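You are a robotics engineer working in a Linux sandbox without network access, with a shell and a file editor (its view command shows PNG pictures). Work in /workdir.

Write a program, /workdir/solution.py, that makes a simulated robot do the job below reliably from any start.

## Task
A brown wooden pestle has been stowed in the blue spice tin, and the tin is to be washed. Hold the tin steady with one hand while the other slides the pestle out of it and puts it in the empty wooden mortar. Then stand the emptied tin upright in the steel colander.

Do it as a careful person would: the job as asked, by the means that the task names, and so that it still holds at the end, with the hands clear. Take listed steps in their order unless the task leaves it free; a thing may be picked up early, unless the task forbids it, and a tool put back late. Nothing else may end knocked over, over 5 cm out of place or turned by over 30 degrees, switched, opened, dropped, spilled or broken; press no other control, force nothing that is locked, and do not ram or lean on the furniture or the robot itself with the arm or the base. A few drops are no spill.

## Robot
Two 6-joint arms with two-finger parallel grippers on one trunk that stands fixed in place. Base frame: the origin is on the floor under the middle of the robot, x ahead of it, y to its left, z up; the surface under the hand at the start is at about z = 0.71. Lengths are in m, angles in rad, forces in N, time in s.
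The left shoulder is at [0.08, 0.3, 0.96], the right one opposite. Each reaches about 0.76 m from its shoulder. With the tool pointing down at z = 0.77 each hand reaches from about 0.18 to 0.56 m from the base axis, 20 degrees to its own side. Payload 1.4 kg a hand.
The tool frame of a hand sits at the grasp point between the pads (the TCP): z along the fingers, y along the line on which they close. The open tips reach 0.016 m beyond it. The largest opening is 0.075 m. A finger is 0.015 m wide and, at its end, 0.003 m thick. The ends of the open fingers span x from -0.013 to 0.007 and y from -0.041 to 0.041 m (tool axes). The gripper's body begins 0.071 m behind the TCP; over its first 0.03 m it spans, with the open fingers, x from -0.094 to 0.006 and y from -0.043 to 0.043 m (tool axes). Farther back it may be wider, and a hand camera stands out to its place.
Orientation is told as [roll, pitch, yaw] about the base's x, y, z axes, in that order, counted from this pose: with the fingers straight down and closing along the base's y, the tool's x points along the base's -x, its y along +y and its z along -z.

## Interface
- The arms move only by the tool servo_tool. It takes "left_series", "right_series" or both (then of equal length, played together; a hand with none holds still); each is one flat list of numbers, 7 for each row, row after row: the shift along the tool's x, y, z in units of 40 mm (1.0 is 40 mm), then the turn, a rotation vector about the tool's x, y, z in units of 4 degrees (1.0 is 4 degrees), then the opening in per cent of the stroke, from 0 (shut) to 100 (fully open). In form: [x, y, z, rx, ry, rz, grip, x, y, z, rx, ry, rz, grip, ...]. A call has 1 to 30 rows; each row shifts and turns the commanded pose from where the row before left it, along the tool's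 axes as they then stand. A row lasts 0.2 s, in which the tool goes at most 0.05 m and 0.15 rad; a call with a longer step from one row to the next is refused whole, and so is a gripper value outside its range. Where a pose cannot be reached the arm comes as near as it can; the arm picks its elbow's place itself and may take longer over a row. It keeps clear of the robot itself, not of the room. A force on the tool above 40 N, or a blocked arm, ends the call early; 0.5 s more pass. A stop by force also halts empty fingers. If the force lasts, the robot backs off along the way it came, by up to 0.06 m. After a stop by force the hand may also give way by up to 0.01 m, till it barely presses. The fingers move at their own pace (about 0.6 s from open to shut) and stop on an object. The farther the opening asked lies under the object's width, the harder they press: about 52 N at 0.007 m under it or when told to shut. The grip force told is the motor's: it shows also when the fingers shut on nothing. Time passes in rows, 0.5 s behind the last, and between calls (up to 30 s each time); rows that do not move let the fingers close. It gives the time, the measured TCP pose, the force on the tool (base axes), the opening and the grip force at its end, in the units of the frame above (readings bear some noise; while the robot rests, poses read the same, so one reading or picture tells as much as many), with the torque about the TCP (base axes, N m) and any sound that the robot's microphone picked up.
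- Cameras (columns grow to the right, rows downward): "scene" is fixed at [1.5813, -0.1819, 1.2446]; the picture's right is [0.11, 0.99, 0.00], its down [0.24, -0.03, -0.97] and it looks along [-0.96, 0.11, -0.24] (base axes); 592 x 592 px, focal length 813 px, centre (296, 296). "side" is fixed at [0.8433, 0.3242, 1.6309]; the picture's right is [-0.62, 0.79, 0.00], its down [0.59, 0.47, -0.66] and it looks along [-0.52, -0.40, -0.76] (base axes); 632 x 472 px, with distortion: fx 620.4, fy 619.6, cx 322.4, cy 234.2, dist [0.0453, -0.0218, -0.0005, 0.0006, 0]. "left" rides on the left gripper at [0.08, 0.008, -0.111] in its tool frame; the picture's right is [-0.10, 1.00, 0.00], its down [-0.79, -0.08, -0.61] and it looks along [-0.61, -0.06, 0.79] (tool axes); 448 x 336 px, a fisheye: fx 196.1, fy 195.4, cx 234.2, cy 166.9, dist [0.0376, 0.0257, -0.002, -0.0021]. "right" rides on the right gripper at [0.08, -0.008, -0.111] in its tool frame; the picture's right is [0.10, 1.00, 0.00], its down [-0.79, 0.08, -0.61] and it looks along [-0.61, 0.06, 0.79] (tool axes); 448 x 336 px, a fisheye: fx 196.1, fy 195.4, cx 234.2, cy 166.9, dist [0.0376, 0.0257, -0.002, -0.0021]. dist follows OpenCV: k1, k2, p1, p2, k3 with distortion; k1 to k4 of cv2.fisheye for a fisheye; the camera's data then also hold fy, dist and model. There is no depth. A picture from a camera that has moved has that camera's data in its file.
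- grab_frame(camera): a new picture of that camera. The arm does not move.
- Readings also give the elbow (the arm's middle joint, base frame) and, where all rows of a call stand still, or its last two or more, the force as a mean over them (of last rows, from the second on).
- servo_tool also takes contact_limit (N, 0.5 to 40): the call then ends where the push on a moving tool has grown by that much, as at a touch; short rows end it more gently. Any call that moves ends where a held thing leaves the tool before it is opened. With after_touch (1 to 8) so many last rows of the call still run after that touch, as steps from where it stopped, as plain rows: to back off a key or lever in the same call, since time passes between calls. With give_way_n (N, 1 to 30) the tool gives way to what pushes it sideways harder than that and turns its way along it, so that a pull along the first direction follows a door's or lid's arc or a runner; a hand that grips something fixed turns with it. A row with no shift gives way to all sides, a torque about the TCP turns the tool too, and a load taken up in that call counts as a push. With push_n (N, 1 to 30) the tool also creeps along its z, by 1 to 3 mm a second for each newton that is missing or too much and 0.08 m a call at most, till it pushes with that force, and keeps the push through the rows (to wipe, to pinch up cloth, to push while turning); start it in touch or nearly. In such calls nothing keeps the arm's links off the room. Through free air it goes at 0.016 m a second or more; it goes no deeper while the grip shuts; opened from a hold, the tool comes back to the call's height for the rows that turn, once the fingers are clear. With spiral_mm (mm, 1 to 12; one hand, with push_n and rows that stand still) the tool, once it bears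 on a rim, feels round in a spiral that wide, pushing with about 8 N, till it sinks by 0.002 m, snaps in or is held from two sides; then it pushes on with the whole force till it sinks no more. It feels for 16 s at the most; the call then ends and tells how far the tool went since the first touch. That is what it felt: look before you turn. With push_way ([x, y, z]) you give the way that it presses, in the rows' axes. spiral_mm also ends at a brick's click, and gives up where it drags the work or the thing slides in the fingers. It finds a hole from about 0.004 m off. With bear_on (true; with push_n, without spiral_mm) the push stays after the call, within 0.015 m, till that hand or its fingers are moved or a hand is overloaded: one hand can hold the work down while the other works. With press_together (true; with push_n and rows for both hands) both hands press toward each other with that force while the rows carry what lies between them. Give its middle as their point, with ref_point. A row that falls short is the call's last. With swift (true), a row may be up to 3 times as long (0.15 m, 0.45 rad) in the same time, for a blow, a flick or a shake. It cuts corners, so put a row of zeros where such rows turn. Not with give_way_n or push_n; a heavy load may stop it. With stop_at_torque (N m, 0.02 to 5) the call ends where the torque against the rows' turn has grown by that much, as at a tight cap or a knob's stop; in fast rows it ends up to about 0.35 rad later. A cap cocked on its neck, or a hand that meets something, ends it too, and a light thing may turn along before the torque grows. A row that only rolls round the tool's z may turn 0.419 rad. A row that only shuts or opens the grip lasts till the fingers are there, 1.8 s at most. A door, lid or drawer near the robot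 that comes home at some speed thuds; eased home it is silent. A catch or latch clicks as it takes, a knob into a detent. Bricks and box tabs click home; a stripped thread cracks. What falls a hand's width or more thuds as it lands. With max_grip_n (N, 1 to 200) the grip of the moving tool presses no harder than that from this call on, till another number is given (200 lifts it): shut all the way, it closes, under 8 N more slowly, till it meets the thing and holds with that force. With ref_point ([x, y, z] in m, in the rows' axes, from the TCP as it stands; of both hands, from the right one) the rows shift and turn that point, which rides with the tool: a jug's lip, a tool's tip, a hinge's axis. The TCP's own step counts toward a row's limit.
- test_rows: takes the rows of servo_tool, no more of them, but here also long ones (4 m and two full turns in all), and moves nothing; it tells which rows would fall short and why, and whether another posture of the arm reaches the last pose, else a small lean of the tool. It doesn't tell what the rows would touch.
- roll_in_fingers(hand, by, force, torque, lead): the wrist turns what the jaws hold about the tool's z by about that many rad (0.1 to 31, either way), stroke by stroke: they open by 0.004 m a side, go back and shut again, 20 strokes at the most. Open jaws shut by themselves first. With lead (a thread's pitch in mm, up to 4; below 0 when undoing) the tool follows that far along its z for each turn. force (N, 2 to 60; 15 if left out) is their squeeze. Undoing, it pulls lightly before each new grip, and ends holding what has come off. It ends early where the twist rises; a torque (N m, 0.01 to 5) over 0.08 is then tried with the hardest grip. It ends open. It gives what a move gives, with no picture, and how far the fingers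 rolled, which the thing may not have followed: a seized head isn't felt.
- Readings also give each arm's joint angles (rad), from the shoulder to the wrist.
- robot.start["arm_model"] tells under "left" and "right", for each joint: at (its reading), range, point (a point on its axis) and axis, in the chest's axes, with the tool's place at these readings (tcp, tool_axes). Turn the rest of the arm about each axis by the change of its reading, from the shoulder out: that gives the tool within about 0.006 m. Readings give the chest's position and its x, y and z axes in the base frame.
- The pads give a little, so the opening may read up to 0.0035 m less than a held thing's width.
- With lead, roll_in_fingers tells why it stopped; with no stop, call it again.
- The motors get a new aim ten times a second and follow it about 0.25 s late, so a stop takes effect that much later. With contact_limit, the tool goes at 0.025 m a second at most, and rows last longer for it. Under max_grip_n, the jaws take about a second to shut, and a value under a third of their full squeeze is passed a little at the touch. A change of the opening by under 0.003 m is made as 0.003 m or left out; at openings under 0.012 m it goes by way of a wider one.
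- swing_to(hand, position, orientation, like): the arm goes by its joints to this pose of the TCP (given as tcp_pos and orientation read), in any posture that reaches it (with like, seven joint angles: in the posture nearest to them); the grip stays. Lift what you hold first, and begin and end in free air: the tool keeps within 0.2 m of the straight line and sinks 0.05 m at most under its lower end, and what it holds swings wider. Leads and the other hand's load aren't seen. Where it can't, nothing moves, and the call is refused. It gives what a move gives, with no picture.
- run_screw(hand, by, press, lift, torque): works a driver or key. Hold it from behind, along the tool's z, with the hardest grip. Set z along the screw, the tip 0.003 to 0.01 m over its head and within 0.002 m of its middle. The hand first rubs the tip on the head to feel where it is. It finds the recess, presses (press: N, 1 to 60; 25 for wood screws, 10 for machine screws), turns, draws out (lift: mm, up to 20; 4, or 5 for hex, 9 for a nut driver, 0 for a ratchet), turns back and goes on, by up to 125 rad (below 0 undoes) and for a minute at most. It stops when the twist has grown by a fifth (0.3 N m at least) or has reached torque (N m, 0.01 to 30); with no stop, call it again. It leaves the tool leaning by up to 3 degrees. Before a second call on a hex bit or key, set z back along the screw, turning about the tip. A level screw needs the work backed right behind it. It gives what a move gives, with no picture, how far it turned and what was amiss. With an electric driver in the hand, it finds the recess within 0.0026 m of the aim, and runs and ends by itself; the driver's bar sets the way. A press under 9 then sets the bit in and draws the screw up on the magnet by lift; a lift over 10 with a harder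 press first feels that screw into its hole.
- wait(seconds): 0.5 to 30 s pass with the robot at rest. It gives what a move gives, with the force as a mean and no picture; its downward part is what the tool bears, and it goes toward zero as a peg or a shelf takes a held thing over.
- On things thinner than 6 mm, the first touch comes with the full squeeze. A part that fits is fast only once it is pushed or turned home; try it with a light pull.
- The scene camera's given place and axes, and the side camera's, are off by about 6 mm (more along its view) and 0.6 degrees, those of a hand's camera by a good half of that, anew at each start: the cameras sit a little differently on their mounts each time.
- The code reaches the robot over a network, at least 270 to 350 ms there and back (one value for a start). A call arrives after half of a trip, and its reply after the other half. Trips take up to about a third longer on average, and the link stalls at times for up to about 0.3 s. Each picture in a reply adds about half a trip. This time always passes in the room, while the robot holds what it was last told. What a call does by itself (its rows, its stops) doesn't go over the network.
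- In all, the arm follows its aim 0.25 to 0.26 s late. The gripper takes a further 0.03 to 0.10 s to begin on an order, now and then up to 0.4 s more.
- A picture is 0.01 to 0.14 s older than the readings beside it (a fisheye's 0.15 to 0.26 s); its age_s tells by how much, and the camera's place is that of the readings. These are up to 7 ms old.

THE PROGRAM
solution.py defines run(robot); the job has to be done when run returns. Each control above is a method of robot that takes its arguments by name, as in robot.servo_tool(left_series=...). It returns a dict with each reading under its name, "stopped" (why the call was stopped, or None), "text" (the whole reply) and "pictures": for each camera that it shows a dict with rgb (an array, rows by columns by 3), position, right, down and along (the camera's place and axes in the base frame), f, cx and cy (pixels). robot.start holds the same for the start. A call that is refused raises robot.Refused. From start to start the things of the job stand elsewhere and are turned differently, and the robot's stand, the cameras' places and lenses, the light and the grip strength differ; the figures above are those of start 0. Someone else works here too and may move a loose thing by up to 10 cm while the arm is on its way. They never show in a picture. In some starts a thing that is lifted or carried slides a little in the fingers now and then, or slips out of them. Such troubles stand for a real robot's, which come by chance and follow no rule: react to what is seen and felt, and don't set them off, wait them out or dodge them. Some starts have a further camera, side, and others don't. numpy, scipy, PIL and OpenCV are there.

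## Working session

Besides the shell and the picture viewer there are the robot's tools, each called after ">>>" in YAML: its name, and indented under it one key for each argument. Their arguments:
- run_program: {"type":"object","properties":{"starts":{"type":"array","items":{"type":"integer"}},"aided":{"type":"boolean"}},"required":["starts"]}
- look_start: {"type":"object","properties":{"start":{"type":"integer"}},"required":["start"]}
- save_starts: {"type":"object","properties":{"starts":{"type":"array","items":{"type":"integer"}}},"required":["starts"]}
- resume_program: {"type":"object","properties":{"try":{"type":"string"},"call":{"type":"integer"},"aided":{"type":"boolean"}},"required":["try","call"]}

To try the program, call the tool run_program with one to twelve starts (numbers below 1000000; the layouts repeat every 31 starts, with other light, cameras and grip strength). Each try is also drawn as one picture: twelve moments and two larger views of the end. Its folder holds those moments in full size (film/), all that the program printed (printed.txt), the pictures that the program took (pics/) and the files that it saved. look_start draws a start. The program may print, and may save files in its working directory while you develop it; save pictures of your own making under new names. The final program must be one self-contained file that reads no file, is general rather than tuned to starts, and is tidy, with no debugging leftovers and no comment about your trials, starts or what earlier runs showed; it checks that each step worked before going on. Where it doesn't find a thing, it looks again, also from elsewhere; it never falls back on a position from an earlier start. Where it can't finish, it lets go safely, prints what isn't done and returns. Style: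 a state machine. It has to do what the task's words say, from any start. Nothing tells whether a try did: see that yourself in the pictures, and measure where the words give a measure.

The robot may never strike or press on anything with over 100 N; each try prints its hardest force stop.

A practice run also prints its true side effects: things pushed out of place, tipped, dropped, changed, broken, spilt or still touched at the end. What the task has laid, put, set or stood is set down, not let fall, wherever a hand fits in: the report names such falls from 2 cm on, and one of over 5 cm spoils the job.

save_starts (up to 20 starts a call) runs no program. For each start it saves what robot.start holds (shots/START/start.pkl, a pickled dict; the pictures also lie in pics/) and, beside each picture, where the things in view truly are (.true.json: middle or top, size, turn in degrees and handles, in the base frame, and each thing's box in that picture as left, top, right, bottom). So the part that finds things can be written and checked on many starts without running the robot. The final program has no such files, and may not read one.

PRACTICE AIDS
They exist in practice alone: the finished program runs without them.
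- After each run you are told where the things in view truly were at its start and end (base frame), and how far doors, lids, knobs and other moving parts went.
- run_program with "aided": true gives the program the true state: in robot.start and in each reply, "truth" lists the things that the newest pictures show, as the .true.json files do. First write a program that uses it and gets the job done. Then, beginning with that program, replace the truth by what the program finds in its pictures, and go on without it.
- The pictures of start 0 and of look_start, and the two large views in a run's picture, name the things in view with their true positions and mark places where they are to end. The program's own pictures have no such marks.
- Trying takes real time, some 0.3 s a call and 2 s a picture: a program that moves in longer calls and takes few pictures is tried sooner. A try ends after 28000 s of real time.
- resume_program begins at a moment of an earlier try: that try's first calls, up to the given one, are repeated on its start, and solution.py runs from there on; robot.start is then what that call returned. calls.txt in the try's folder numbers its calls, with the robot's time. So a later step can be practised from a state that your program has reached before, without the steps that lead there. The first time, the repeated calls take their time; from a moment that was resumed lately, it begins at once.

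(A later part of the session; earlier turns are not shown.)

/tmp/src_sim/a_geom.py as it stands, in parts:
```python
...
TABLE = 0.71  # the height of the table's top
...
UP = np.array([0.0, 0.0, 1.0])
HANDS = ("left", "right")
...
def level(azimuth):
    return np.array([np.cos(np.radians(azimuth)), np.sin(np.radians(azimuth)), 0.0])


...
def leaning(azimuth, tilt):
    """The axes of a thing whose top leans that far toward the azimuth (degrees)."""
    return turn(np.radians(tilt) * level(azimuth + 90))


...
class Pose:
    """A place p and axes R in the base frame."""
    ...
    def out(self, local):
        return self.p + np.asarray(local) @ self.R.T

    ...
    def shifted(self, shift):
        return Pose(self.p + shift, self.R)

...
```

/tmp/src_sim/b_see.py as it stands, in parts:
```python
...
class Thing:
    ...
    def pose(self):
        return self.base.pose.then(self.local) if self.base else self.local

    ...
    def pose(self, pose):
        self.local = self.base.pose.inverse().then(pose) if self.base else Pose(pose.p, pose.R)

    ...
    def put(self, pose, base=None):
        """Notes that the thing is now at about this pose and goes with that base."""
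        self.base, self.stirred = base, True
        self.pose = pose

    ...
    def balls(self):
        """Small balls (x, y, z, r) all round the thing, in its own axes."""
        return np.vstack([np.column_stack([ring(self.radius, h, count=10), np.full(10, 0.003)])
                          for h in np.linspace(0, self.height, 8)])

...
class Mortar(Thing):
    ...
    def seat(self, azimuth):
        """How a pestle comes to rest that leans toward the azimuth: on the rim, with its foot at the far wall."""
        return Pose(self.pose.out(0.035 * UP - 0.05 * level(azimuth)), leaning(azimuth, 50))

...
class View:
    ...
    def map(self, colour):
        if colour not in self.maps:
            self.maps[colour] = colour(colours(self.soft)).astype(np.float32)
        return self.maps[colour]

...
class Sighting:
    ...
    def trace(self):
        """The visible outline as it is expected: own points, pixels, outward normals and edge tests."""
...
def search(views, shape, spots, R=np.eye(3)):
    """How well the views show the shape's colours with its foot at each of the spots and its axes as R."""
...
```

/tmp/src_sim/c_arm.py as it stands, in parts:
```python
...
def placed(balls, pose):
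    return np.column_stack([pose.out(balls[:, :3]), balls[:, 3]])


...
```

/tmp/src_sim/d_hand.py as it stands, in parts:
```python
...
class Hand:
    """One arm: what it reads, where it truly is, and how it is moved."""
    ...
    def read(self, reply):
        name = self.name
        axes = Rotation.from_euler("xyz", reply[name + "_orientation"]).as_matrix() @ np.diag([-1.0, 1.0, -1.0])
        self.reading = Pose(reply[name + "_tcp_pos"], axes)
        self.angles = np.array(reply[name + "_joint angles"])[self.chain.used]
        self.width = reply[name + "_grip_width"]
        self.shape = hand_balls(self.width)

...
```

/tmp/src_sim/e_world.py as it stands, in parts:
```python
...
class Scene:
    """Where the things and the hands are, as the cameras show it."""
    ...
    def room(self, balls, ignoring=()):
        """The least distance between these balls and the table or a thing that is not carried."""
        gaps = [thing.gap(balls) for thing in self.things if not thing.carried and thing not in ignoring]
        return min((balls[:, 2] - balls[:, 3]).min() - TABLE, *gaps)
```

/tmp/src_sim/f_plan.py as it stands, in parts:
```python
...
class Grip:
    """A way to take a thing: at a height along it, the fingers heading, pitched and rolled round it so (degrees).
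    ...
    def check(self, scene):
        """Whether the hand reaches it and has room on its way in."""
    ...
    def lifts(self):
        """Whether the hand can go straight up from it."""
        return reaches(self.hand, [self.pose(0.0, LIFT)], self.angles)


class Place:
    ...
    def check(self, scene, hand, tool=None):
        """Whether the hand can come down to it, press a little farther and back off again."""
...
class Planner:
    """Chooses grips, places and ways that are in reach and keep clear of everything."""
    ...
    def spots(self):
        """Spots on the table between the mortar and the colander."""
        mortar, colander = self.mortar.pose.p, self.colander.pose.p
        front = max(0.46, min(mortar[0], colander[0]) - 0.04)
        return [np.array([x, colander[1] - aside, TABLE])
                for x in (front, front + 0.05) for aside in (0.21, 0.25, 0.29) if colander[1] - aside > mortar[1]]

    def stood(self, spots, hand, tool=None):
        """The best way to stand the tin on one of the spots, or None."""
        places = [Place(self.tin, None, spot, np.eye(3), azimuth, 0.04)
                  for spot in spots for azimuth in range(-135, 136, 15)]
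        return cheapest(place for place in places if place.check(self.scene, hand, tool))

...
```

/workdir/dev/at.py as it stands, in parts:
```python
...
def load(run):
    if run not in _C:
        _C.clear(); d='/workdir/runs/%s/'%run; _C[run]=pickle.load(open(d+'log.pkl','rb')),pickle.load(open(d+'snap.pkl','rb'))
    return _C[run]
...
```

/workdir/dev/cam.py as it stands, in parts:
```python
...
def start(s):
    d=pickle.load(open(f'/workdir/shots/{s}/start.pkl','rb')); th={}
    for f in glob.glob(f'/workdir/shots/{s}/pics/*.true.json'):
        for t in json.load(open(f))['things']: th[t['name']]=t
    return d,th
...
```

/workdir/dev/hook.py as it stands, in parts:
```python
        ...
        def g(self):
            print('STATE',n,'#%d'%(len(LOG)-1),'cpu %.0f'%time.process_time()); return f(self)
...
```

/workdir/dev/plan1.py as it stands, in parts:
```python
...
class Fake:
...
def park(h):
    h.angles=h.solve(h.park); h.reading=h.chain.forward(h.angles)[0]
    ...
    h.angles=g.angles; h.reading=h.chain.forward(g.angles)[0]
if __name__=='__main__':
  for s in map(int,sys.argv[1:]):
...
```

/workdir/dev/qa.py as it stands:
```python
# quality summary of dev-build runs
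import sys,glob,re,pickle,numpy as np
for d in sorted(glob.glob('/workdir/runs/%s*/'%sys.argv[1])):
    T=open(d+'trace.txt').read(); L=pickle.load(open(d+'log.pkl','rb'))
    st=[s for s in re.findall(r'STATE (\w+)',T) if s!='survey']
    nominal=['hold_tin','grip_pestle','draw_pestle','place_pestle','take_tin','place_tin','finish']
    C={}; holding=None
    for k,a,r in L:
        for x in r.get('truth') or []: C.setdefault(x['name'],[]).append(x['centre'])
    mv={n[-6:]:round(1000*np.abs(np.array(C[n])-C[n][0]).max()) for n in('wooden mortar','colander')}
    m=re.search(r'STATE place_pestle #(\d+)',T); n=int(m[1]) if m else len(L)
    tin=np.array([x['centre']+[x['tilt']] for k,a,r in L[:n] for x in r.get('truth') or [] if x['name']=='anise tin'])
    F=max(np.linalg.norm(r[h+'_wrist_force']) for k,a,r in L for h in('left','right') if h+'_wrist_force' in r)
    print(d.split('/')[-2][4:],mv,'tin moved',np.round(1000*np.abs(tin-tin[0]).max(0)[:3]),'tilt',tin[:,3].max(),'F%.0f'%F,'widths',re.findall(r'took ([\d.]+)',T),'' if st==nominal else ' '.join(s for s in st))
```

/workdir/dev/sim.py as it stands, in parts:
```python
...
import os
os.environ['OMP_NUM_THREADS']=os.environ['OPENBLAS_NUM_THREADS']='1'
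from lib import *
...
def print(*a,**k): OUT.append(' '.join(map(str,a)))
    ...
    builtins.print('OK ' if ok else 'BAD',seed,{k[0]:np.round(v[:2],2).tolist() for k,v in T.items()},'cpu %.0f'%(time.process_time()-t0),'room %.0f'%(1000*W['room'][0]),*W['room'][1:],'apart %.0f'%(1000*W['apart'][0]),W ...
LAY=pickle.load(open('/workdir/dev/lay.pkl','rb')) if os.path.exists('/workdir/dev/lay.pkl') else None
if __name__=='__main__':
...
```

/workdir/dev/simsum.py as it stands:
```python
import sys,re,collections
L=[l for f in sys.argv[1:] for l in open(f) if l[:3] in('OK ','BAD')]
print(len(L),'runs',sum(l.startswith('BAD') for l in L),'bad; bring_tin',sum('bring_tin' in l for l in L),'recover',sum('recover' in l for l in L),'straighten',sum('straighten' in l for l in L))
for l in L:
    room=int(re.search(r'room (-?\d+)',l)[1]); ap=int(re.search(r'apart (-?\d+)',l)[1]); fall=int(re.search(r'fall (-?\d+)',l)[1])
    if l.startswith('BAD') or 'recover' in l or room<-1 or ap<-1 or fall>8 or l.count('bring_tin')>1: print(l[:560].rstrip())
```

View /workdir/runs/025_start52/film.png

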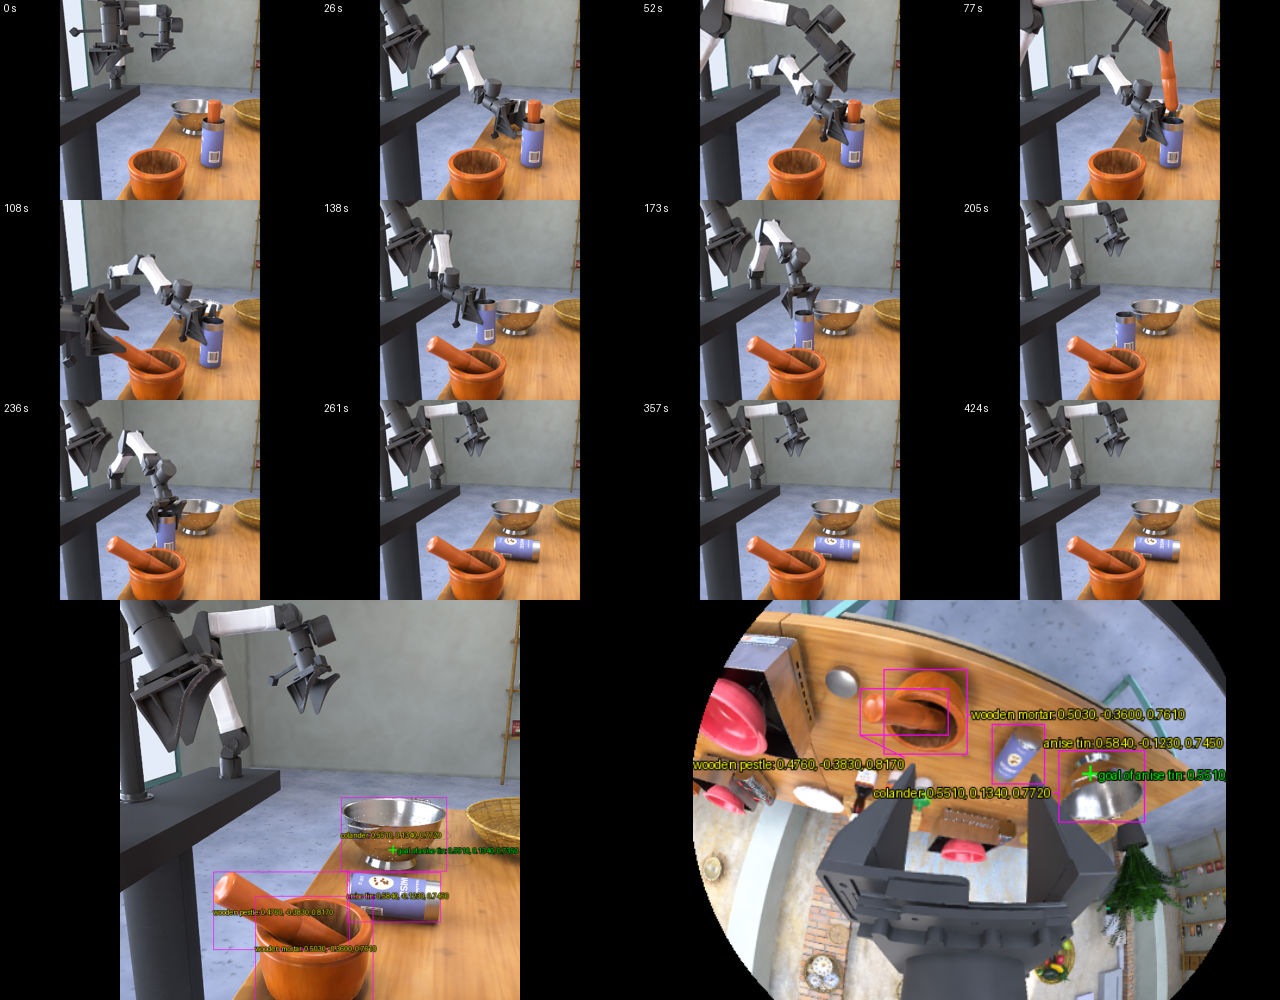

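```bash
cd /workdir; python dev/qa.py 025 | cut -c1-330; awk '/STATE take_tin/{f=1} f' runs/025_start52/trace.txt | cut -c1-230 | sed 's/mor [^|]*| col [^|]*| //; s/| pes [^l]*//' | head -96; for d in runs/025_*; do grep -B1 "STATE draw_pestle" $d/trace.txt | grep -o "pes .*" | cut -c1-40;  grep -B3 "STATE draw_pestle" $d/trace.txt | grep -o "pes .*" | tail -1| cut -c1-40; done
```

```text
start24 {'mortar': 0, 'lander': 0} tin moved [1. 1. 0.] tilt 0.0 F17 widths ['0.0714', '0.0402', '0.0667', '0.0659'] hold_tin grip_pestle draw_pestle place_pestle take_tin recover take_tin place_tin finish
start318 {'mortar': 0, 'lander': 0} tin moved [2. 1. 0.] tilt 0.0 F13 widths ['0.0711', '0.0403', '0.0674'] hold_tin grip_pestle draw_pestle place_pestle take_tin bring_tin take_tin place_tin finish
start320 {'mortar': 0, 'lander': 0} tin moved [1. 1. 0.] tilt 0.0 F11 widths ['0.0712', '0.0406', '0.0666'] 
start411 {'mortar': 0, 'lander': 0} tin moved [2. 4. 0.] tilt 0.0 F16 widths ['0.0712', '0.0403', '0.0695'] hold_tin grip_pestle draw_pestle place_pestle take_tin bring_tin take_tin place_tin finish
start47 {'mortar': 0, 'lander': 0} tin moved [97. 21. 44.] tilt 5.0 F16 widths ['0.0712', '0.068', '0.0408', '0.0676'] hold_tin make_room bring_tin hold_tin grip_pestle draw_pestle place_pestle take_tin place_tin finish
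start52 {'mortar': 0, 'lander': 0} tin moved [4. 4. 0.] tilt 0.0 F15 widths ['0.07', '0.0407', '0.0661', '0.066'] hold_tin grip_pestle draw_pestle place_pestle take_tin bring_tin take_tin place_tin recover take_tin place_tin recover take_tin bring_tin recover take_tin bring_tin recover take_tin bring_tin recover take_tin bring_t
start78 {'mortar': 0, 'lander': 0} tin moved [104.  20.  42.] tilt 5.0 F13 widths ['0.071', '0.0667', '0.0409', '0.0663', '0.066'] hold_tin make_room bring_tin hold_tin grip_pestle draw_pestle place_pestle take_tin recover take_tin place_tin finish
start83 {'mortar': 0, 'lander': 0} tin moved [0. 0. 0.] tilt 0.0 F16 widths ['0.0702', '0.0405', '0.066'] hold_tin grip_pestle draw_pestle place_pestle take_tin bring_tin take_tin place_tin finish
STATE take_tin #93 cpu 20
STATE bring_tin #93 cpu 21
  #94 l n4 at [ 0.628 -0.156  0.808] miss [27.4 -1.3  0.3] [0.2 3.2 0.2] F [-1.1, -0.1, -1.9] w 0.0699 
  #97 look tin 0.60 e[1, -1, 0] t3/3 ih[-3, 2, 89] l[6, 2, -21][3.6, 1.1, 0.5]
  #97 look tin 0.62 e[1, -1, 0] t3/3 ih[-3, 2, 89] l[6, 2, -21][3.5, 1.1, 0.5]
  #97 look tin 0.39 e[-1, 0, -51] t3/3 ih[-3, 2, 140] l[6, 2, -22][3.3, 1.1, 0.6]
 place tin [ 0.466 -0.12   0.71 ] az -15 lean 0 cost 0.32
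  #98 l n18 at [ 0.462 -0.115  0.841] miss [-1.5  3.6 -1.7] [ 0.  -0.8  0.1] F [-0.6, 0.7, 0.9] w 0.0689 
  #101 look tin 0.63 e[1, -2, -1] t2/3 ih[-5, 4, 89] l[10, 5, -18][4.7, 0.2, 0.9]
  #101 look tin 0.60 e[1, -2, -4] t3/3 ih[-4, 3, 97] l[11, 4, -14][5.7, 0.6, 1.1]
  #101 look tin 0.37 e[2, 0, -53] t2/3 ih[-4, 3, 140] l[10, 5, -19][4.5, -0.0, 0.9]
  #102 l n2 at [ 0.462 -0.117  0.839] miss [-0.   1.8  1.4] [-0.3  0.1  0.5] F [-0.9, 2.2, 1.2] w 0.0689 
  #105 look tin 0.62 e[2, -1, -1] t1/1 ih[-6, 4, 90] l[10, 6, -18][4.6, -0.1, 1.0]
  #105 look tin 0.60 e[1, -2, -2] t1/1 ih[-5, 5, 90] l[10, 6, -18][4.4, -0.3, 1.1]
  #105 look tin 0.37 e[1, -1, -52] t1/1 ih[-4, 3, 140] l[10, 6, -18][4.5, -0.2, 1.1]
  #106 l n3 at [ 0.46  -0.117  0.813] miss [4.6 1.1 1.4] [-0.3  0.5  0.3] F [-2.8, 4.3, 1.9] w 0.0689 
  #109 look tin 0.63 e[1, -2, -5] t0/1 ih[-6, 5, 90] l[9, 6, -21][3.8, -0.6, 1.2]
  #109 look tin 0.58 e[1, -2, -7] t1/1 ih[-4, 3, 95] l[10, 5, -17][4.7, -0.0, 1.2]
  #109 look tin 0.37 e[2, -2, -52] t1/1 ih[-4, 3, 140] l[11, 5, -18][4.6, 0.0, 1.1]
  #110 l n6 at [ 0.457 -0.119  0.796] miss [-7.4 -2.5 -2.8] [0.2 0.5 0.2] F [1.2, -1.3, -4.0] w 0.0689 stopped in row 5 (left hand): the force on the tool changed by as much as was asked; the commanded pose now lies on the row's l
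  #112 l n6 at [ 0.407 -0.105  0.813] miss [-4.2  1.1  0.4] [-0.2 -0.3 -0.4] F [1.4, -1.8, -2.3] w 0.075 
  #113 l n30 at [0.299 0.323 1.052] miss [ 0.5  2.8 -2.1] [-0.1 -1.3  0.3] F [0.7, -1.1, 1.3] w 0.075 
STATE survey #113 cpu 32
  #117 look tin 0.59 e[1, -2, 0] t0/0 l[4, -7, -8][1.3, 3.1, -1.1] r[7, -2, -9][-0.2, -1.0, -0.7]
  #117 look tin 0.59 e[1, -2, 0] t0/0 l[4, -7, -8][1.3, 3.2, -1.1] r[7, -2, -9][-0.2, -1.0, -0.7]
STATE take_tin #117 cpu 32
 take tin left h 0.108 az -50 pitch 55 cost 0.11
  #119 l n24 at [ 0.44  -0.1    0.894] miss [ 3.1 -4.5  2.1] [ 0.7  0.8 -0.5] F [-3.4, 4.8, 0.6] w 0.075 
  #122 look tin 0.57 e[1, -2, 0] t0/0 l[7, 5, -5][5.2, 0.9, -0.2]
  #123 l n4 at [ 0.444 -0.1    0.864] miss [-1.6 -1.2 -0.5] [ 0.  -0.1  0.2] F [-0.3, -0.4, 2.1] w 0.075 
  #126 look tin 0.59 e[1, -2, 0] t0/0 l[6, 4, -6][5.6, 1.3, 0.1]
  #127 l n3 at [ 0.45  -0.109  0.839] miss [ 3.7 -1.8  2. ] [ 0.2  0.6 -0.2] F [-4.8, 4.2, 0.4] w 0.075 
  #130 look tin 0.60 e[1, -2, 0] t0/0 l[5, 5, -7][5.5, 1.3, 0.2]
  #131 l n3 at [ 0.466 -0.12   0.823] miss [-2.6  2.6 -0.7] [-0.1 -0.8 -0. ] F [-4.6, 4.8, 0.0] w 0.075 
  #134 look tin 0.57 e[1, -2, 0] t0/0 l[5, 6, -7][5.4, 1.3, 0.2]
  #138 look tin 0.57 e[1, -3, 0] t0/1 l[4, 6, -7][5.4, 0.8, -0.1]
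 took 0.0661 56.1
  #139 l n4 at [ 0.463 -0.115  0.849] miss [8.7 0.6 4.1] [ 0.1  1.4 -0.1] F [-0.2, -1.3, -4.0] w 0.066 
  #142 look tin 0.62 e[1, -2, 0] t2/1 ih[0, 0, 116] l[4, 6, -9][5.5, 0.8, 0.0]
  #142 look tin 0.62 e[1, -2, -1] t1/1 ih[-1, 0, 117] l[3, 6, -10][5.3, 0.9, 0.1]
  #142 look tin 0.36 e[2, -4, -49] t1/1 ih[0, 0, 164] l[4, 5, -11][5.2, 0.4, -0.1]
STATE place_tin #142 cpu 36
 place tin [0.    0.    0.022] az -20 lean 0 cost 0.02
  #143 l n31 at [ 0.465 -0.108  0.983] miss [  -6.  -252.9   -9.8] [16.4 -2.5 24. ] F [-0.4, -0.6, 0.0] w 0.0 stopped in row 9 (left hand): the held thing left the tool; the commanded pose is now the measured one
place_tin: the tin slipped out of the left hand
STATE recover #143 cpu 38
  #145 l n6 at [ 0.445 -0.086  1.027] miss [-0.8  0.4  1.2] [-0.1 -0.3 -0.1] F [5.2, -4.8, 2.8] w 0.075 
  #146 l n24 at [0.298 0.32  1.054] miss [ 0.6  0.  -4.2] [-0.1 -0.5  0. ] F [4.0, -0.6, 3.5] w 0.075 
STATE survey #146 cpu 39
  #150 look tin 0.01 e[-20, 39, 156] t2/0 l[6, -7, -10][1.1, 3.1, -1.3] r[8, -2, -9][-0.2, -1.0, -0.7]
  #150 look tin 0.01 e[-20, 39, 156] t2/0 l[6, -7, -10][1.1, 3.2, -1.3] r[8, -2, -8][-0.2, -1.0, -0.7]
  #150 look tin 0.59 e[1, -3, 0] t0/0 l[5, -7, -8][1.2, 3.3, -1.2] r[7, -2, -7][-0.3, -0.9, -0.6]
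  #150 look tin 0.17 e[5, -10, -40] t87/0 l[5, -7, -8][1.2, 3.3, -1.2] r[8, -2, -9][-0.2, -1.0, -0.7]
  #150 look tin 0.18 e[-8, 40, -39] t86/0 l[6, -7, -11][1.1, 3.1, -1.3] r[8, -2, -8][-0.2, -1.0, -0.7]
STATE take_tin #150 cpu 49
 take tin left h 0.108 az -50 pitch 55 cost 0.11
  #152 l n23 at [ 0.449 -0.114  0.892] miss [ 5.4 -2.3  2. ] [0.3 0.9 0. ] F [-5.5, 4.7, -1.2] w 0.075 
  #155 look tin 0.56 e[1, -3, 0] t0/0 l[7, 6, -5][5.4, 1.0, 0.0]
  #156 l n4 at [ 0.454 -0.117  0.865] miss [-3.5  0.2 -0.8] [ 0.3 -0.5  0.3] F [1.1, -2.1, 3.6] w 0.075 
  #159 look tin 0.57 e[2, -3, 0] t0/0 l[6, 4, -7][5.6, 1.1, -0.1]
  #160 l n3 at [ 0.46  -0.125  0.841] miss [ 1.9 -0.5  0.5] [-0.1  0.2  0. ] F [-5.4, 6.4, -0.4] w 0.075 
  #163 look tin 0.58 e[1, -3, 0] t0/0 l[6, 4, -7][5.6, 1.4, 0.2]
  #164 l n3 at [ 0.474 -0.137  0.822] miss [-2.1  2.2  0.2] [-0.1 -0.3 -0.1] F [-8.1, 7.2, 0.7] w 0.075 
  #167 look tin 0.55 e[2, -3, 0] t0/0 l[4, 6, -7][5.5, 1.1, -0.3]
  #171 look tin 0.54 e[2, -2, 0] t0/0 l[4, 6, -7][5.4, 0.9, -0.3]
 took 0.066 56.0
  #172 l n4 at [ 0.469 -0.131  0.848] miss [9.9 0.5 4.2] [ 0.   1.2 -0.1] F [-0.5, -0.1, -3.7] w 0.066 
  #175 look tin 0.61 e[1, -3, -3] t2/1 ih[-4, 4, 117] l[2, 6, -10][5.3, 0.8, 0.3]
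  #175 look tin 0.63 e[1, -3, -5] t2/1 ih[-5, 4, 117] l[1, 7, -12][5.0, 0.8, 0.4]
  #175 look tin 0.37 e[0, -2, -51] t2/1 ih[-2, 2, 164] l[4, 5, -11][5.1, 0.5, -0.0]
STATE place_tin #175 cpu 53
 place tin [0.    0.    0.022] az -20 lean 0 cost 0.03
  #176 l n31 at [ 0.454 -0.118  0.972] miss [   1.8 -264.9   -1. ] [18.9 -7.9 21.6] F [0.1, -0.6, -0.2] w 0.0 stopped in row 8 (left hand): the held thing left the tool; the commanded pose is now the measured one
place_tin: the tin slipped out of the left hand
STATE recover #176 cpu 55
  #178 l n6 at [ 0.429 -0.089  1.011] miss [0.2 0.5 0.5] [ 0.2  0.2 -0.2] F [1.9, -2.2, -0.5] w 0.0747 
  #179 l n23 at [0.299 0.319 1.054] miss [-1.1 -0.8 -3.9] [-0.3 -0.8  0.3] F [2.1, -0.9, 2.0] w 0.0747 
STATE survey #179 cpu 56
  #183 look tin 0.01 e[-145, -25, 191] t8/91 l[6, -7, -12][1.1, 2.8, -1.3] r[8, -2, -8][-0.3, -0.9, -0.7]
  #183 look tin 0.02 e[-146, -25, 191] t8/91 l[6, -7, -12][1.1, 2.8, -1.3] r[8, -2, -8][-0.3, -0.9, -0.7]
  #183 look tin 0.14 e[23, 0, 45] t0/91 l[6, -7, -11][1.1, 3.0, -1.3] r[8, -2, -8][-0.3, -0.9, -0.7]
  #183 look tin 0.63 e[-19, -4, -2] t89/91 l[5, -7, -12][1.0, 2.8, -1.3] r[8, -2, -7][-0.3, -0.8, -0.8]
  #183 look tin 0.63 e[-2, -3, -2] t91/91 l[5, -7, -12][1.1, 2.8, -1.3] r[8, -2, -7][-0.3, -0.8, -0.7]
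STATE take_tin #183 cpu 66
STATE bring_tin #183 cpu 67
bring_tin: no hand can get at the tin
STATE recover #183 cpu 114
STATE survey #183 cpu 114
  #187 look tin 0.64 e[-2, -3, -2] t91/91 l[5, -7, -12][1.0, 3.0, -1.2] r[8, -2, -8][-0.2, -0.9, -0.8]
  #187 look tin 0.64 e[-2, -3, -2] t91/91 l[5, -7, -12][1.0, 3.0, -1.2] r[8, -2, -8][-0.2, -0.9, -0.8]
  #187 look tin 0.13 e[23, 1, 45] t0/91 l[5, -7, -12][1.0, 3.1, -1.2] r[8, -2, -8][-0.2, -0.9, -0.8]
  #187 look tin 0.64 e[-19, -4, -2] t89/91 l[5, -7, -12][1.0, 3.0, -1.2] r[8, -3, -8][-0.2, -0.9, -0.9]
  #187 look tin 0.64 e[-2, -3, -2] t91/91 l[5, -7, -12][1.0, 3.0, -1.2] r[8, -2, -8][-0.2, -0.9, -0.9]
STATE take_tin #187 cpu 123
STATE bring_tin #187 cpu 124
bring_tin: no hand can get at the tin
pes 0.37 e[6, 3, 0] t0/1 r[8, 1, -5][-2.
pes 0.55 e[1, 6, 0] t0/0 r[-5, 8, 10][-1
pes 0.31 e[-5, 2, 0] t0/1 r[2, 2, -11][-
pes 0.35 e[-1, 7, -1] t6/1 r[2, 20, 9][-
pes 0.41 e[4, 1, 0] t0/0 r[8, 4, 6][-3.5
pes 0.33 e[0, -1, 0] t0/0 r[3, 2, 0][-0.
pes 0.41 e[11, 7, 0] t0/0 r[13, 8, 5][-3
pes 0.34 e[1, -1, 0] t0/0 r[3, -1, -1][-
```

```bash
cd /workdir; cat > dev/carries.py <<'E'
import glob,re,sys
rows=[]
for f in sorted(glob.glob('runs/0*_*/trace.txt')):
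    run=int(f[5:8])
    if run<int(sys.argv[1]): continue
    L=open(f).read().split('\n'); cur=None; out=[]
    for l in L:
        m=re.match(r' take (\w+) (\w+) h ([\d.]+) az (-?\d+) pitch (\d+)',l)
        if m: cur=dict(t=m[1][0],h=m[3],p=m[5],w='',ih=[],ev='',n=None); out.append(cur); continue
        if l.startswith(' took') and cur: cur['w']=l.split()[1]; cur['f']=l.split()[2]
        m=re.match(r'  #(\d+) look',l)
        if m and cur:
            for c in out[-2:]:
                k=re.search(r'%s [\d.]+ e\[[^]]*\] t\d+/\d+ ih\[(-?\d+), (-?\d+), (-?\d+)\]'%{'t':'tin','p':'pes'}[c['t']],l)
                if k and c['n']!=m[1]: c['ih'].append(int(k[3])); c['n']=m[1]
        for e in('slid in','slipped out','injected'):
            if e in l and out:
                c=[c for c in out if c['t']==('p' if 'the pestle' in l else 't') or e=='injected']
                if c: c[-1]['ev']+=e.split()[0].upper()
    print(f[5:-10].replace('_start','/'),' '.join('%s%s:%s%s%s'%(c['t'],c['p'],c['w'][3:],'(%d)'%(max(c['ih'])-round(1000*float(c['h']))) if c['ih'] else '',c['ev']) for c in out if c['w'] and (c['ih'] or c['ev'])))
E
python dev/carries.py 10
```

```text
010/11 p40:385(4)
010/12 p45:413(7) t45:671(16)
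010/13 p45:413(5)
010/14 p40:416(11) t45:669(9)
010/17 p45:409(10)
010/2 p30:405(2)
010/3 p35:412(8) t35:673(30)
010/4 
010/5 p40:414(8)
010/6 p45:411(8) t45:707(3)
010/7 
010/9 
012/11 p45:409(7) t45:67(39)
012/13 p45:413(5) t45:714(7)
012/16 t14:707(0) p45:41(9) t45:673(4)
012/17 p45:415(5) t45:709(5)
012/2 p45:405(6) t45:682(15)
012/21 t14:665(-1) p45:416(10) t45:668(13)
012/22 p45:412(6) t30:696(3)
012/4 p45:412(6) t45:711(2)
012/5 p45:407(11) t45:715(5)SLIPPED
012/7 p25:409(2) t45:705(8)
012/8 p35:412(3) t30:67(1)
012/9 p35:409(6) t30:669(2)
013/18 p30:411(0) t45:687(5)
013/20 p45:415(13) t45:668(10)
013/23 p45:405(13) t45:68(6)
013/24 p45:41(4) t45:675(36)
013/25 p25:4(-9) t45:686(2)
013/26 p45:406(4) t40:666(3)
013/27 p45:407(3) t45:68(4)
013/28 p45:407(5) t40:664(45)
013/29 p45:414(7) t40:671(5)
013/30 p45:413(10) t45:686(5)
013/5 p40:411(10) t45:704(5)
013/7 p40:403(6) t45:702(25)
014/0 p45:413(5) t45:714(11)INJECTEDSLIPPED t45:714(11)
014/1 p25:413(0) t40:691(4)INJECTEDSLIPPED
014/10 p45:407(-5)INJECTEDSLIPPED p40:407(7) t45:67(8)
014/12 p25:41INJECTEDSLIPPED p25:409(0) t45:678(2)
014/13 p45:413(5)INJECTEDSLIPPED p25:41(2) t45:694(9)
014/14 p45:414(4)INJECTEDSLIPPED t45:661(9)
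014/15 p45:408(4)INJECTEDSLIPPED
014/19 p45:413(5)INJECTEDSLIPPED t45:663(24)SLID
014/2 p45:409(7) t45:674(5)INJECTEDSLIPPED
014/3 p35:415(3) t35:696(7)INJECTEDSLIPPED t45:702(5)
014/5 p40:411(8) t45:695(22)INJECTEDSLIPPED t45:713(22)SLID t45:706(11)
014/6 p45:407(11) t45:71(5)INJECTEDSLIPPED t45:67(5)
015/12 p25:407(-1) t45:678(4)INJECTEDSLIPPED
015/16 t14:703(1) p45:41(3)INJECTEDSLIPPED
015/17 p45:41(4) t45:703(5)
015/18 p45:415(5) t40:682(4)INJECTEDSLIPPED
015/2 p45:409(7) t45:661(5)INJECTEDSLIPPED t45:68(2)
015/20 p45:413(9) t45:672(4)INJECTEDSLIPPED
015/22 p45:402(6)INJECTEDSLIPPED t30:678(1)
015/25 p25:401(-3) t45:661(12)INJECTEDSLIPPED t45:713(12)
015/26 p45:41(9) t45:662(4)INJECTEDSLIPPED
015/28 p45:411(9) t35:708(1)
015/29 p45:407(8) t40:678(5)
015/7 p45:409(-6) t45:687(23)SLID t45:667(3)INJECTEDSLIPPED
016/102 p25:409(3) t30:663(2)
016/103 p45:406(9) t55:661(24)
016/104 p45:415(13) t55:668(30)
016/107 p45:412(6) t55:663(30)SLID t55:66(30)SLID t55:66(27)SLID t55:66(12)
016/108 p45:41(9) t55:662(8)
016/11 p45:413(5) t55:668(6)
016/110 p45:415(6) t55:706(7)
016/19 p45:413(5) t55:673(7)
016/24 p45:413(5) t50:679(6)
016/28 p45:407(5) t40:669(23)
016/5 p40:411(7) t45:706(3)SLIPPED
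016/7 p45:412(5) t45:699(14)SLID t50:667(3)
018/203 p45:413(10) t55:701(28)SLID t55:667(9)SLIPPED
018/204 p25:406(-8) t45:689(3)
018/211 p35:368(17)SLIPPED p45:416(5) t55:681(4)
019/1 p25:408(-5)INJECTEDSLIPPED p30:408(-5) t40:66(3)
019/10 p45:403(27)INJECTED t55:673(3)
019/16 t14:707(0) p45:403(2) t35:699(3)
019/203 p45:408(0) t55:703(4)
019/21 t14:698(-5) p45:405(-2) t55:671(27)SLID t55:661(20)SLID t55:661(10)
019/211 p45:407(-6) t55:674(2)
019/5 p35:403(-9)INJECTEDSLIPPED p25:407(-3) t45:713(6)SLIPPED
019/8 p45:404(3) t30:664(7)
020/11 p45:407(2) t55:672(13)INJECTED
020/13 p45:41(0) t55:667(30)SLID t55:663(30)SLID t55:659(2)INJECTED
020/14 p45:407(-2) t55:703(2)INJECTED
020/19 p45:411(-3) t55:691(1)INJECTED
020/24 p45:41(-1) t50:667(5)INJECTED
020/27 p45:41(1) t50:675(0)INJECTED
020/3 p35:412(0) t35:664(5)INJECTED
020/6 p45:411(-1) t50:707(3)INJECTED
021/310 p45:411(-2) t55:695(0)
021/311 p25:409(-2) t40:66(3)
021/312 p45:41(2) t50:707(3)
021/313 p25:405(0) t35:667(6)
021/314 p45:41(0) t55:698(6)
021/315 p30:41(-2) t45:709(4)
021/316 p45:411(0) t50:71(3)
021/317 p35:406(-2) t45:676(4)
021/318 t14:709(-2) p25:404(-3) t55:709(5)
021/319 p25:412(-1) t30:659(2)
021/320 p45:408(1) t55:662(29)SLID t55:66(12)
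021/321 p45:408(5) t55:668(7)
022/322 p35:406(0) t50:663(3)INJECTED
022/323 p45:403(-1)INJECTED t55:665(22)SLID t55:694(22)SLID t55:672(5)
022/325 p30:41(-2) t55:666(5)INJECTED
022/327 p45:403(-2)INJECTED t55:662(4)INJECTED
022/328 p45:409(0)INJECTED t40:686(4)
022/330 p45:403(2) t55:674(3)INJECTED
022/332 p35:41(-3)INJECTED t30:659(4)INJECTED
022/333 p45:406(5)INJECTED t50:659(8)
023/336 p45:409INJECTED p45:406(-4) t45:709(42)SLIPPED t50:66(50)
023/339 p40:408INJECTED p45:408(-1) t45:664(5)
023/340 p45:406INJECTED p45:409(7) t55:665(6)
023/350 p25:41INJECTED p25:406(-217) t14:71(20)SLID t14:706(0) p45:41(0) t55:663(21)SLID t55:694(4)SLIPPED t55:663(4)SLIPPED t55:663(4)SLIPPED t55:675(4)
025/24 p45:402(4) t50:667(19)SLID t55:659(9)
025/318 t14:711(-4) p25:403(0) t55:674(50)
025/320 p45:406(1) t55:666(10)
025/411 t14:712(-5) p40:403(0) t55:695(4)
025/47 t14:712(3) p45:408(2) t40:676(15)
025/52 t14:7(0) p45:407(-2) t55:661(9)SLIPPED t55:66(9)SLIPPED
025/78 t14:71(2) p45:409(1) t45:663(18)SLID t45:66(12)
025/83 t14:702(1) p45:405(0) t55:66(61)
```

```bash
cd /workdir/dev; python simsum.py s3.txt | cut -c1-420; cat > q2.py <<'E'
import os
os.environ['OMP_NUM_THREADS']=os.environ['OPENBLAS_NUM_THREADS']='1'
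from plan1 import *
LAY=pickle.load(open('/workdir/dev/lay.pkl','rb'))
def setup(s):
    d,th=start(s); R=Fake(d); H=[Hand(R,n) for n in HANDS]; S=Scene(R,H); P=Planner(S)
    for h in H: park(h)
    for t in S.things[:3]: t.put(Pose([*LAY[s][t.name][:2],TABLE]))
    S.pestle.put(S.mortar.seat(250),S.mortar)
    return S,P,H
def lie(S,x,y,top): S.tin.put(Pose(np.array([x,y,TABLE+0.036])-0.08*level(top),leaning(top,90)))
if __name__=='__main__':
  s=int(sys.argv[1]); S,P,H=setup(s); y=float(sys.argv[2]); print(LAY[s])
  for x in (0.42,0.47,0.52,0.57):
    out=[]
    for top in range(0,360,30):
        lie(S,x,y,top); r=''
        for h in H:
            G=[Grip(h,S.tin,ht,top+180,p,0.04,0,roll) for ht in(0.11,) for p in(40,50,60,70,80) for roll in(0,-30,30)]
            G=[g for g in G if g.check(S) and g.lifts()]
            G2=[Grip(h,S.tin,ht,top,180-p,0.04,0,roll) for ht in(0.11,) for p in(40,50,60,70,80) for roll in(0,-30,30)]
            G2=[g for g in G2 if g.check(S) and g.lifts()]
            ok=lambda G:any((pl:=P.stood(P.spots()[:3],h,g.tool)) and pl.cost<1.5 for g in sorted(G,key=lambda g:g.cost)[:4])
            r+=(h.name[0] if ok(G) else '.')+(h.name[0].upper() if ok(G2) else '.')
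        out.append('%d:%s'%(top,r))
    print(x,*out,flush=True)
E
python q2.py 21 -0.12
```

```text
53 runs 0 bad; bring_tin 14 recover 0 straighten 0
OK  202 {'m': [0.61, -0.45], 'c': [0.58, 0.08], 't': [0.64, -0.15]} cpu 43 room 9 bring_tin right tin bring_tin/withdraw/back_off apart 9 grip_pestle fall 0 | hold_tin make_room bring_tin <r45/14 0.0> hold_tin <l0/14 1.2> grip_pestle <r50/45 0.9> draw_pestle place_pestle take_tin <l-40/40 0.9> place_tin finish
OK  218 {'m': [0.61, -0.19], 'c': [0.51, 0.24], 't': [0.7, -0.07]} cpu 18 room 6 bring_tin left tin bring_tin/withdraw/back_off apart 4 grip_pestle fall 0 | hold_tin <l-40/14 1.1> grip_pestle <r40/25 1.0> draw_pestle place_pestle take_tin bring_tin take_tin <l-40/55 0.1> place_tin finish
OK  225 {'m': [0.51, -0.28], 'c': [0.57, 0.11], 't': [0.71, -0.11]} cpu 48 room 7 bring_tin right tin bring_tin/withdraw/back_off apart 6 grip_pestle fall 0 | hold_tin make_room bring_tin <r5/14 0.0> hold_tin <l-50/14 1.1> grip_pestle <r0/45 1.3> draw_pestle place_pestle take_tin <l-50/55 0.1> place_tin finish
OK  238 {'m': [0.5, -0.36], 'c': [0.55, 0.13], 't': [0.73, -0.19]} cpu 46 room 7 bring_tin right tin bring_tin/withdraw/back_off apart 7 grip_pestle fall 0 | hold_tin make_room bring_tin <r-5/14 0.0> hold_tin <l0/14 0.9> grip_pestle <r50/45 1.3> draw_pestle place_pestle take_tin <l-50/55 0.1> place_tin finish
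OK  239 {'m': [0.69, -0.4], 'c': [0.53, 0.24], 't': [0.63, -0.14]} cpu 15 room 11 bring_tin left tin bring_tin/withdraw/back_off apart 8 grip_pestle fall 0 | hold_tin <l-50/14 1.1> grip_pestle <r0/45 0.7> draw_pestle place_pestle take_tin bring_tin take_tin <l-40/55 0.1> place_tin finish
OK  243 {'m': [0.55, -0.31], 'c': [0.5, 0.21], 't': [0.63, -0.15]} cpu 15 room 7 bring_tin left tin bring_tin/withdraw/back_off apart 11 grip_pestle fall 0 | hold_tin <l-30/14 1.1> grip_pestle <r10/45 1.0> draw_pestle place_pestle take_tin bring_tin take_tin <l-40/55 0.1> place_tin finish
OK  249 {'m': [0.61, -0.19], 'c': [0.51, 0.24], 't': [0.7, -0.03]} cpu 13 room 9 bring_tin left tin bring_tin/withdraw/back_off apart 7 grip_pestle fall 0 | hold_tin <l-30/14 1.6> grip_pestle <r30/25 1.1> draw_pestle place_pestle take_tin bring_tin take_tin <l-40/55 0.1> place_tin finish
{'tin': [0.64, -0.159, 0.79], 'mortar': [0.503, -0.36, 0.761], 'colander': [0.551, 0.134, 0.772]}
0.42 0:...R 30:.... 60:.... 90:...R 120:..rR 150:..rR 180:..r. 210:.Lr. 240:.Lr. 270:..rR 300:..rR 330:...R
0.47 0:.... 30:.... 60:.... 90:.... 120:..rR 150:..rR 180:..r. 210:.Lr. 240:.Lr. 270:..rR 300:..rR 330:...R
0.52 0:.... 30:.... 60:.... 90:.... 120:..rR 150:..r. 180:..r. 210:.Lr. 240:..r. 270:..rR 300:..r. 330:...R
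0.57 0:.... 30:.... 60:.... 90:.... 120:.... 150:..r. 180:..r. 210:.Lr. 240:..r. 270:...R 300:..rR 330:....
```

```bash
cd /workdir/dev; cat > q3.py <<'E'
from q2 import *
for s in map(int,sys.argv[1:]):
  S,P,H=setup(s); print(s,{k:v[:2] for k,v in LAY[s].items()})
  for sp in P.spots()[:3]:
    out=[]
    for top in range(0,360,30):
        lie(S,sp[0],sp[1],top); r=''
        if S.room(placed(S.tin.balls(),S.tin.pose.shifted(0.03*UP)),ignoring=[S.tin])<0.01: out.append('%d:####'%top); continue
        for h in H:
            G=[Grip(h,S.tin,ht,top+180,p,0.04,0,roll) for ht in(0.11,) for p in(45,60,75) for roll in(0,-30,30)]
            G=[g for g in G if g.check(S) and g.lifts()]
            G2=[Grip(h,S.tin,ht,top,180-p,0.04,0,roll) for ht in(0.11,) for p in(45,60,75) for roll in(0,-30,30)]
            G2=[g for g in G2 if g.check(S) and g.lifts()]
            ok=lambda G:any((pl:=P.stood(P.spots()[:3],h,g.tool)) and pl.cost<1.5 for g in sorted(G,key=lambda g:g.cost)[:4])
            r+=(h.name[0] if ok(G) else '.')+(h.name[0].upper() if ok(G2) else '.')
        out.append('%d:%s'%(top,r))
    print(np.round(sp[:2],2),*out,flush=True)
E
time python q3.py 5 0 7 16 9 15
```

```text
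5 {'tin': [0.63, 0.0], 'mortar': [0.613, -0.217], 'colander': [0.488, 0.232]}
[0.46 0.02] 0:.... 30:.... 60:.... 90:.... 120:.... 150:l.rR 180:l.r. 210:lLr. 240:.Lr. 270:.Lr. 300:..rR 330:...R
[ 0.46 -0.02] 0:.... 30:.... 60:.... 90:.... 120:l..R 150:l.rR 180:l.r. 210:lLr. 240:.Lr. 270:..rR 300:..rR 330:....
[ 0.46 -0.06] 0:.... 30:.... 60:.... 90:.... 120:l.rR 150:l.rR 180:l.r. 210:lLr. 240:.Lr. 270:..rR 300:.... 330:....
0 {'tin': [0.54, -0.045], 'mortar': [0.514, -0.242], 'colander': [0.443, 0.179]}
[ 0.46 -0.03] 0:.... 30:.... 60:.... 90:.... 120:.... 150:...R 180:.... 210:.L.. 240:.L.. 270:.... 300:.... 330:....
[ 0.46 -0.07] 0:.... 30:.... 60:.... 90:.... 120:.... 150:...R 180:.... 210:.L.. 240:.L.. 270:.... 300:.... 330:....
[ 0.46 -0.11] 0:.... 30:.... 60:#### 90:#### 120:#### 150:#### 180:.... 210:.L.. 240:#### 270:#### 300:#### 330:####
7 {'tin': [0.636, 0.0], 'mortar': [0.492, -0.195], 'colander': [0.499, 0.331]}
[0.46 0.12] 0:.... 30:.... 60:.... 90:.... 120:l... 150:l.rR 180:l.r. 210:lLr. 240:lLr. 270:.Lr. 300:.LrR 330:...R
[0.46 0.08] 0:.... 30:.... 60:.... 90:.... 120:l..R 150:l.rR 180:l.r. 210:lLr. 240:lLr. 270:.L.. 300:.... 330:...R
[0.46 0.04] 0:.... 30:.... 60:.... 90:.... 120:l..R 150:l.rR 180:l.r. 210:lLr. 240:lLr. 270:.L.. 300:.... 330:...R
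16 {'tin': [0.64, -0.153], 'mortar': [0.586, -0.385], 'colander': [0.583, 0.078]}
[ 0.54 -0.13] 0:.... 30:.... 60:.... 90:.... 120:.... 150:..r. 180:..r. 210:.Lr. 240:..r. 270:...R 300:.... 330:....
[ 0.54 -0.17] 0:.... 30:.... 60:.... 90:.... 120:..rR 150:..r. 180:..r. 210:..r. 240:..r. 270:.... 300:.... 330:....
[ 0.54 -0.21] 0:.... 30:.... 60:.... 90:.... 120:..rR 150:..r. 180:..r. 210:..r. 240:..r. 270:.... 300:.... 330:....
9 {'tin': [0.676, 0.0], 'mortar': [0.723, -0.307], 'colander': [0.594, 0.256]}
[0.55 0.05] 0:.... 30:.... 60:.... 90:.... 120:..r. 150:..rR 180:..r. 210:.Lr. 240:.Lr. 270:..rR 300:..rR 330:....
[0.55 0.01] 0:.... 30:.... 60:.... 90:.... 120:..rR 150:..rR 180:..r. 210:.Lr. 240:.Lr. 270:..rR 300:..rR 330:....
[ 0.55 -0.03] 0:.... 30:.... 60:.... 90:.... 120:..rR 150:..rR 180:..r. 210:.Lr. 240:.Lr. 270:..rR 300:..rR 330:....
15 {'tin': [0.453, 0.05], 'mortar': [0.528, -0.134], 'colander': [0.395, 0.267]}
[0.46 0.06] 0:.... 30:.... 60:.... 90:.... 120:.... 150:l... 180:l... 210:lL.. 240:lL.. 270:.... 300:.... 330:....
[0.46 0.02] 0:.... 30:.... 60:l... 90:#### 120:#### 150:#### 180:l... 210:lL.. 240:.L.. 270:#### 300:#### 330:####
[ 0.46 -0.02] 0:#### 30:.L.. 60:#### 90:#### 120:#### 150:#### 180:#### 210:lL.. 240:#### 270:#### 300:#### 330:####
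real	1m44.846s
user	1m44.521s
sys	0m0.058s
```

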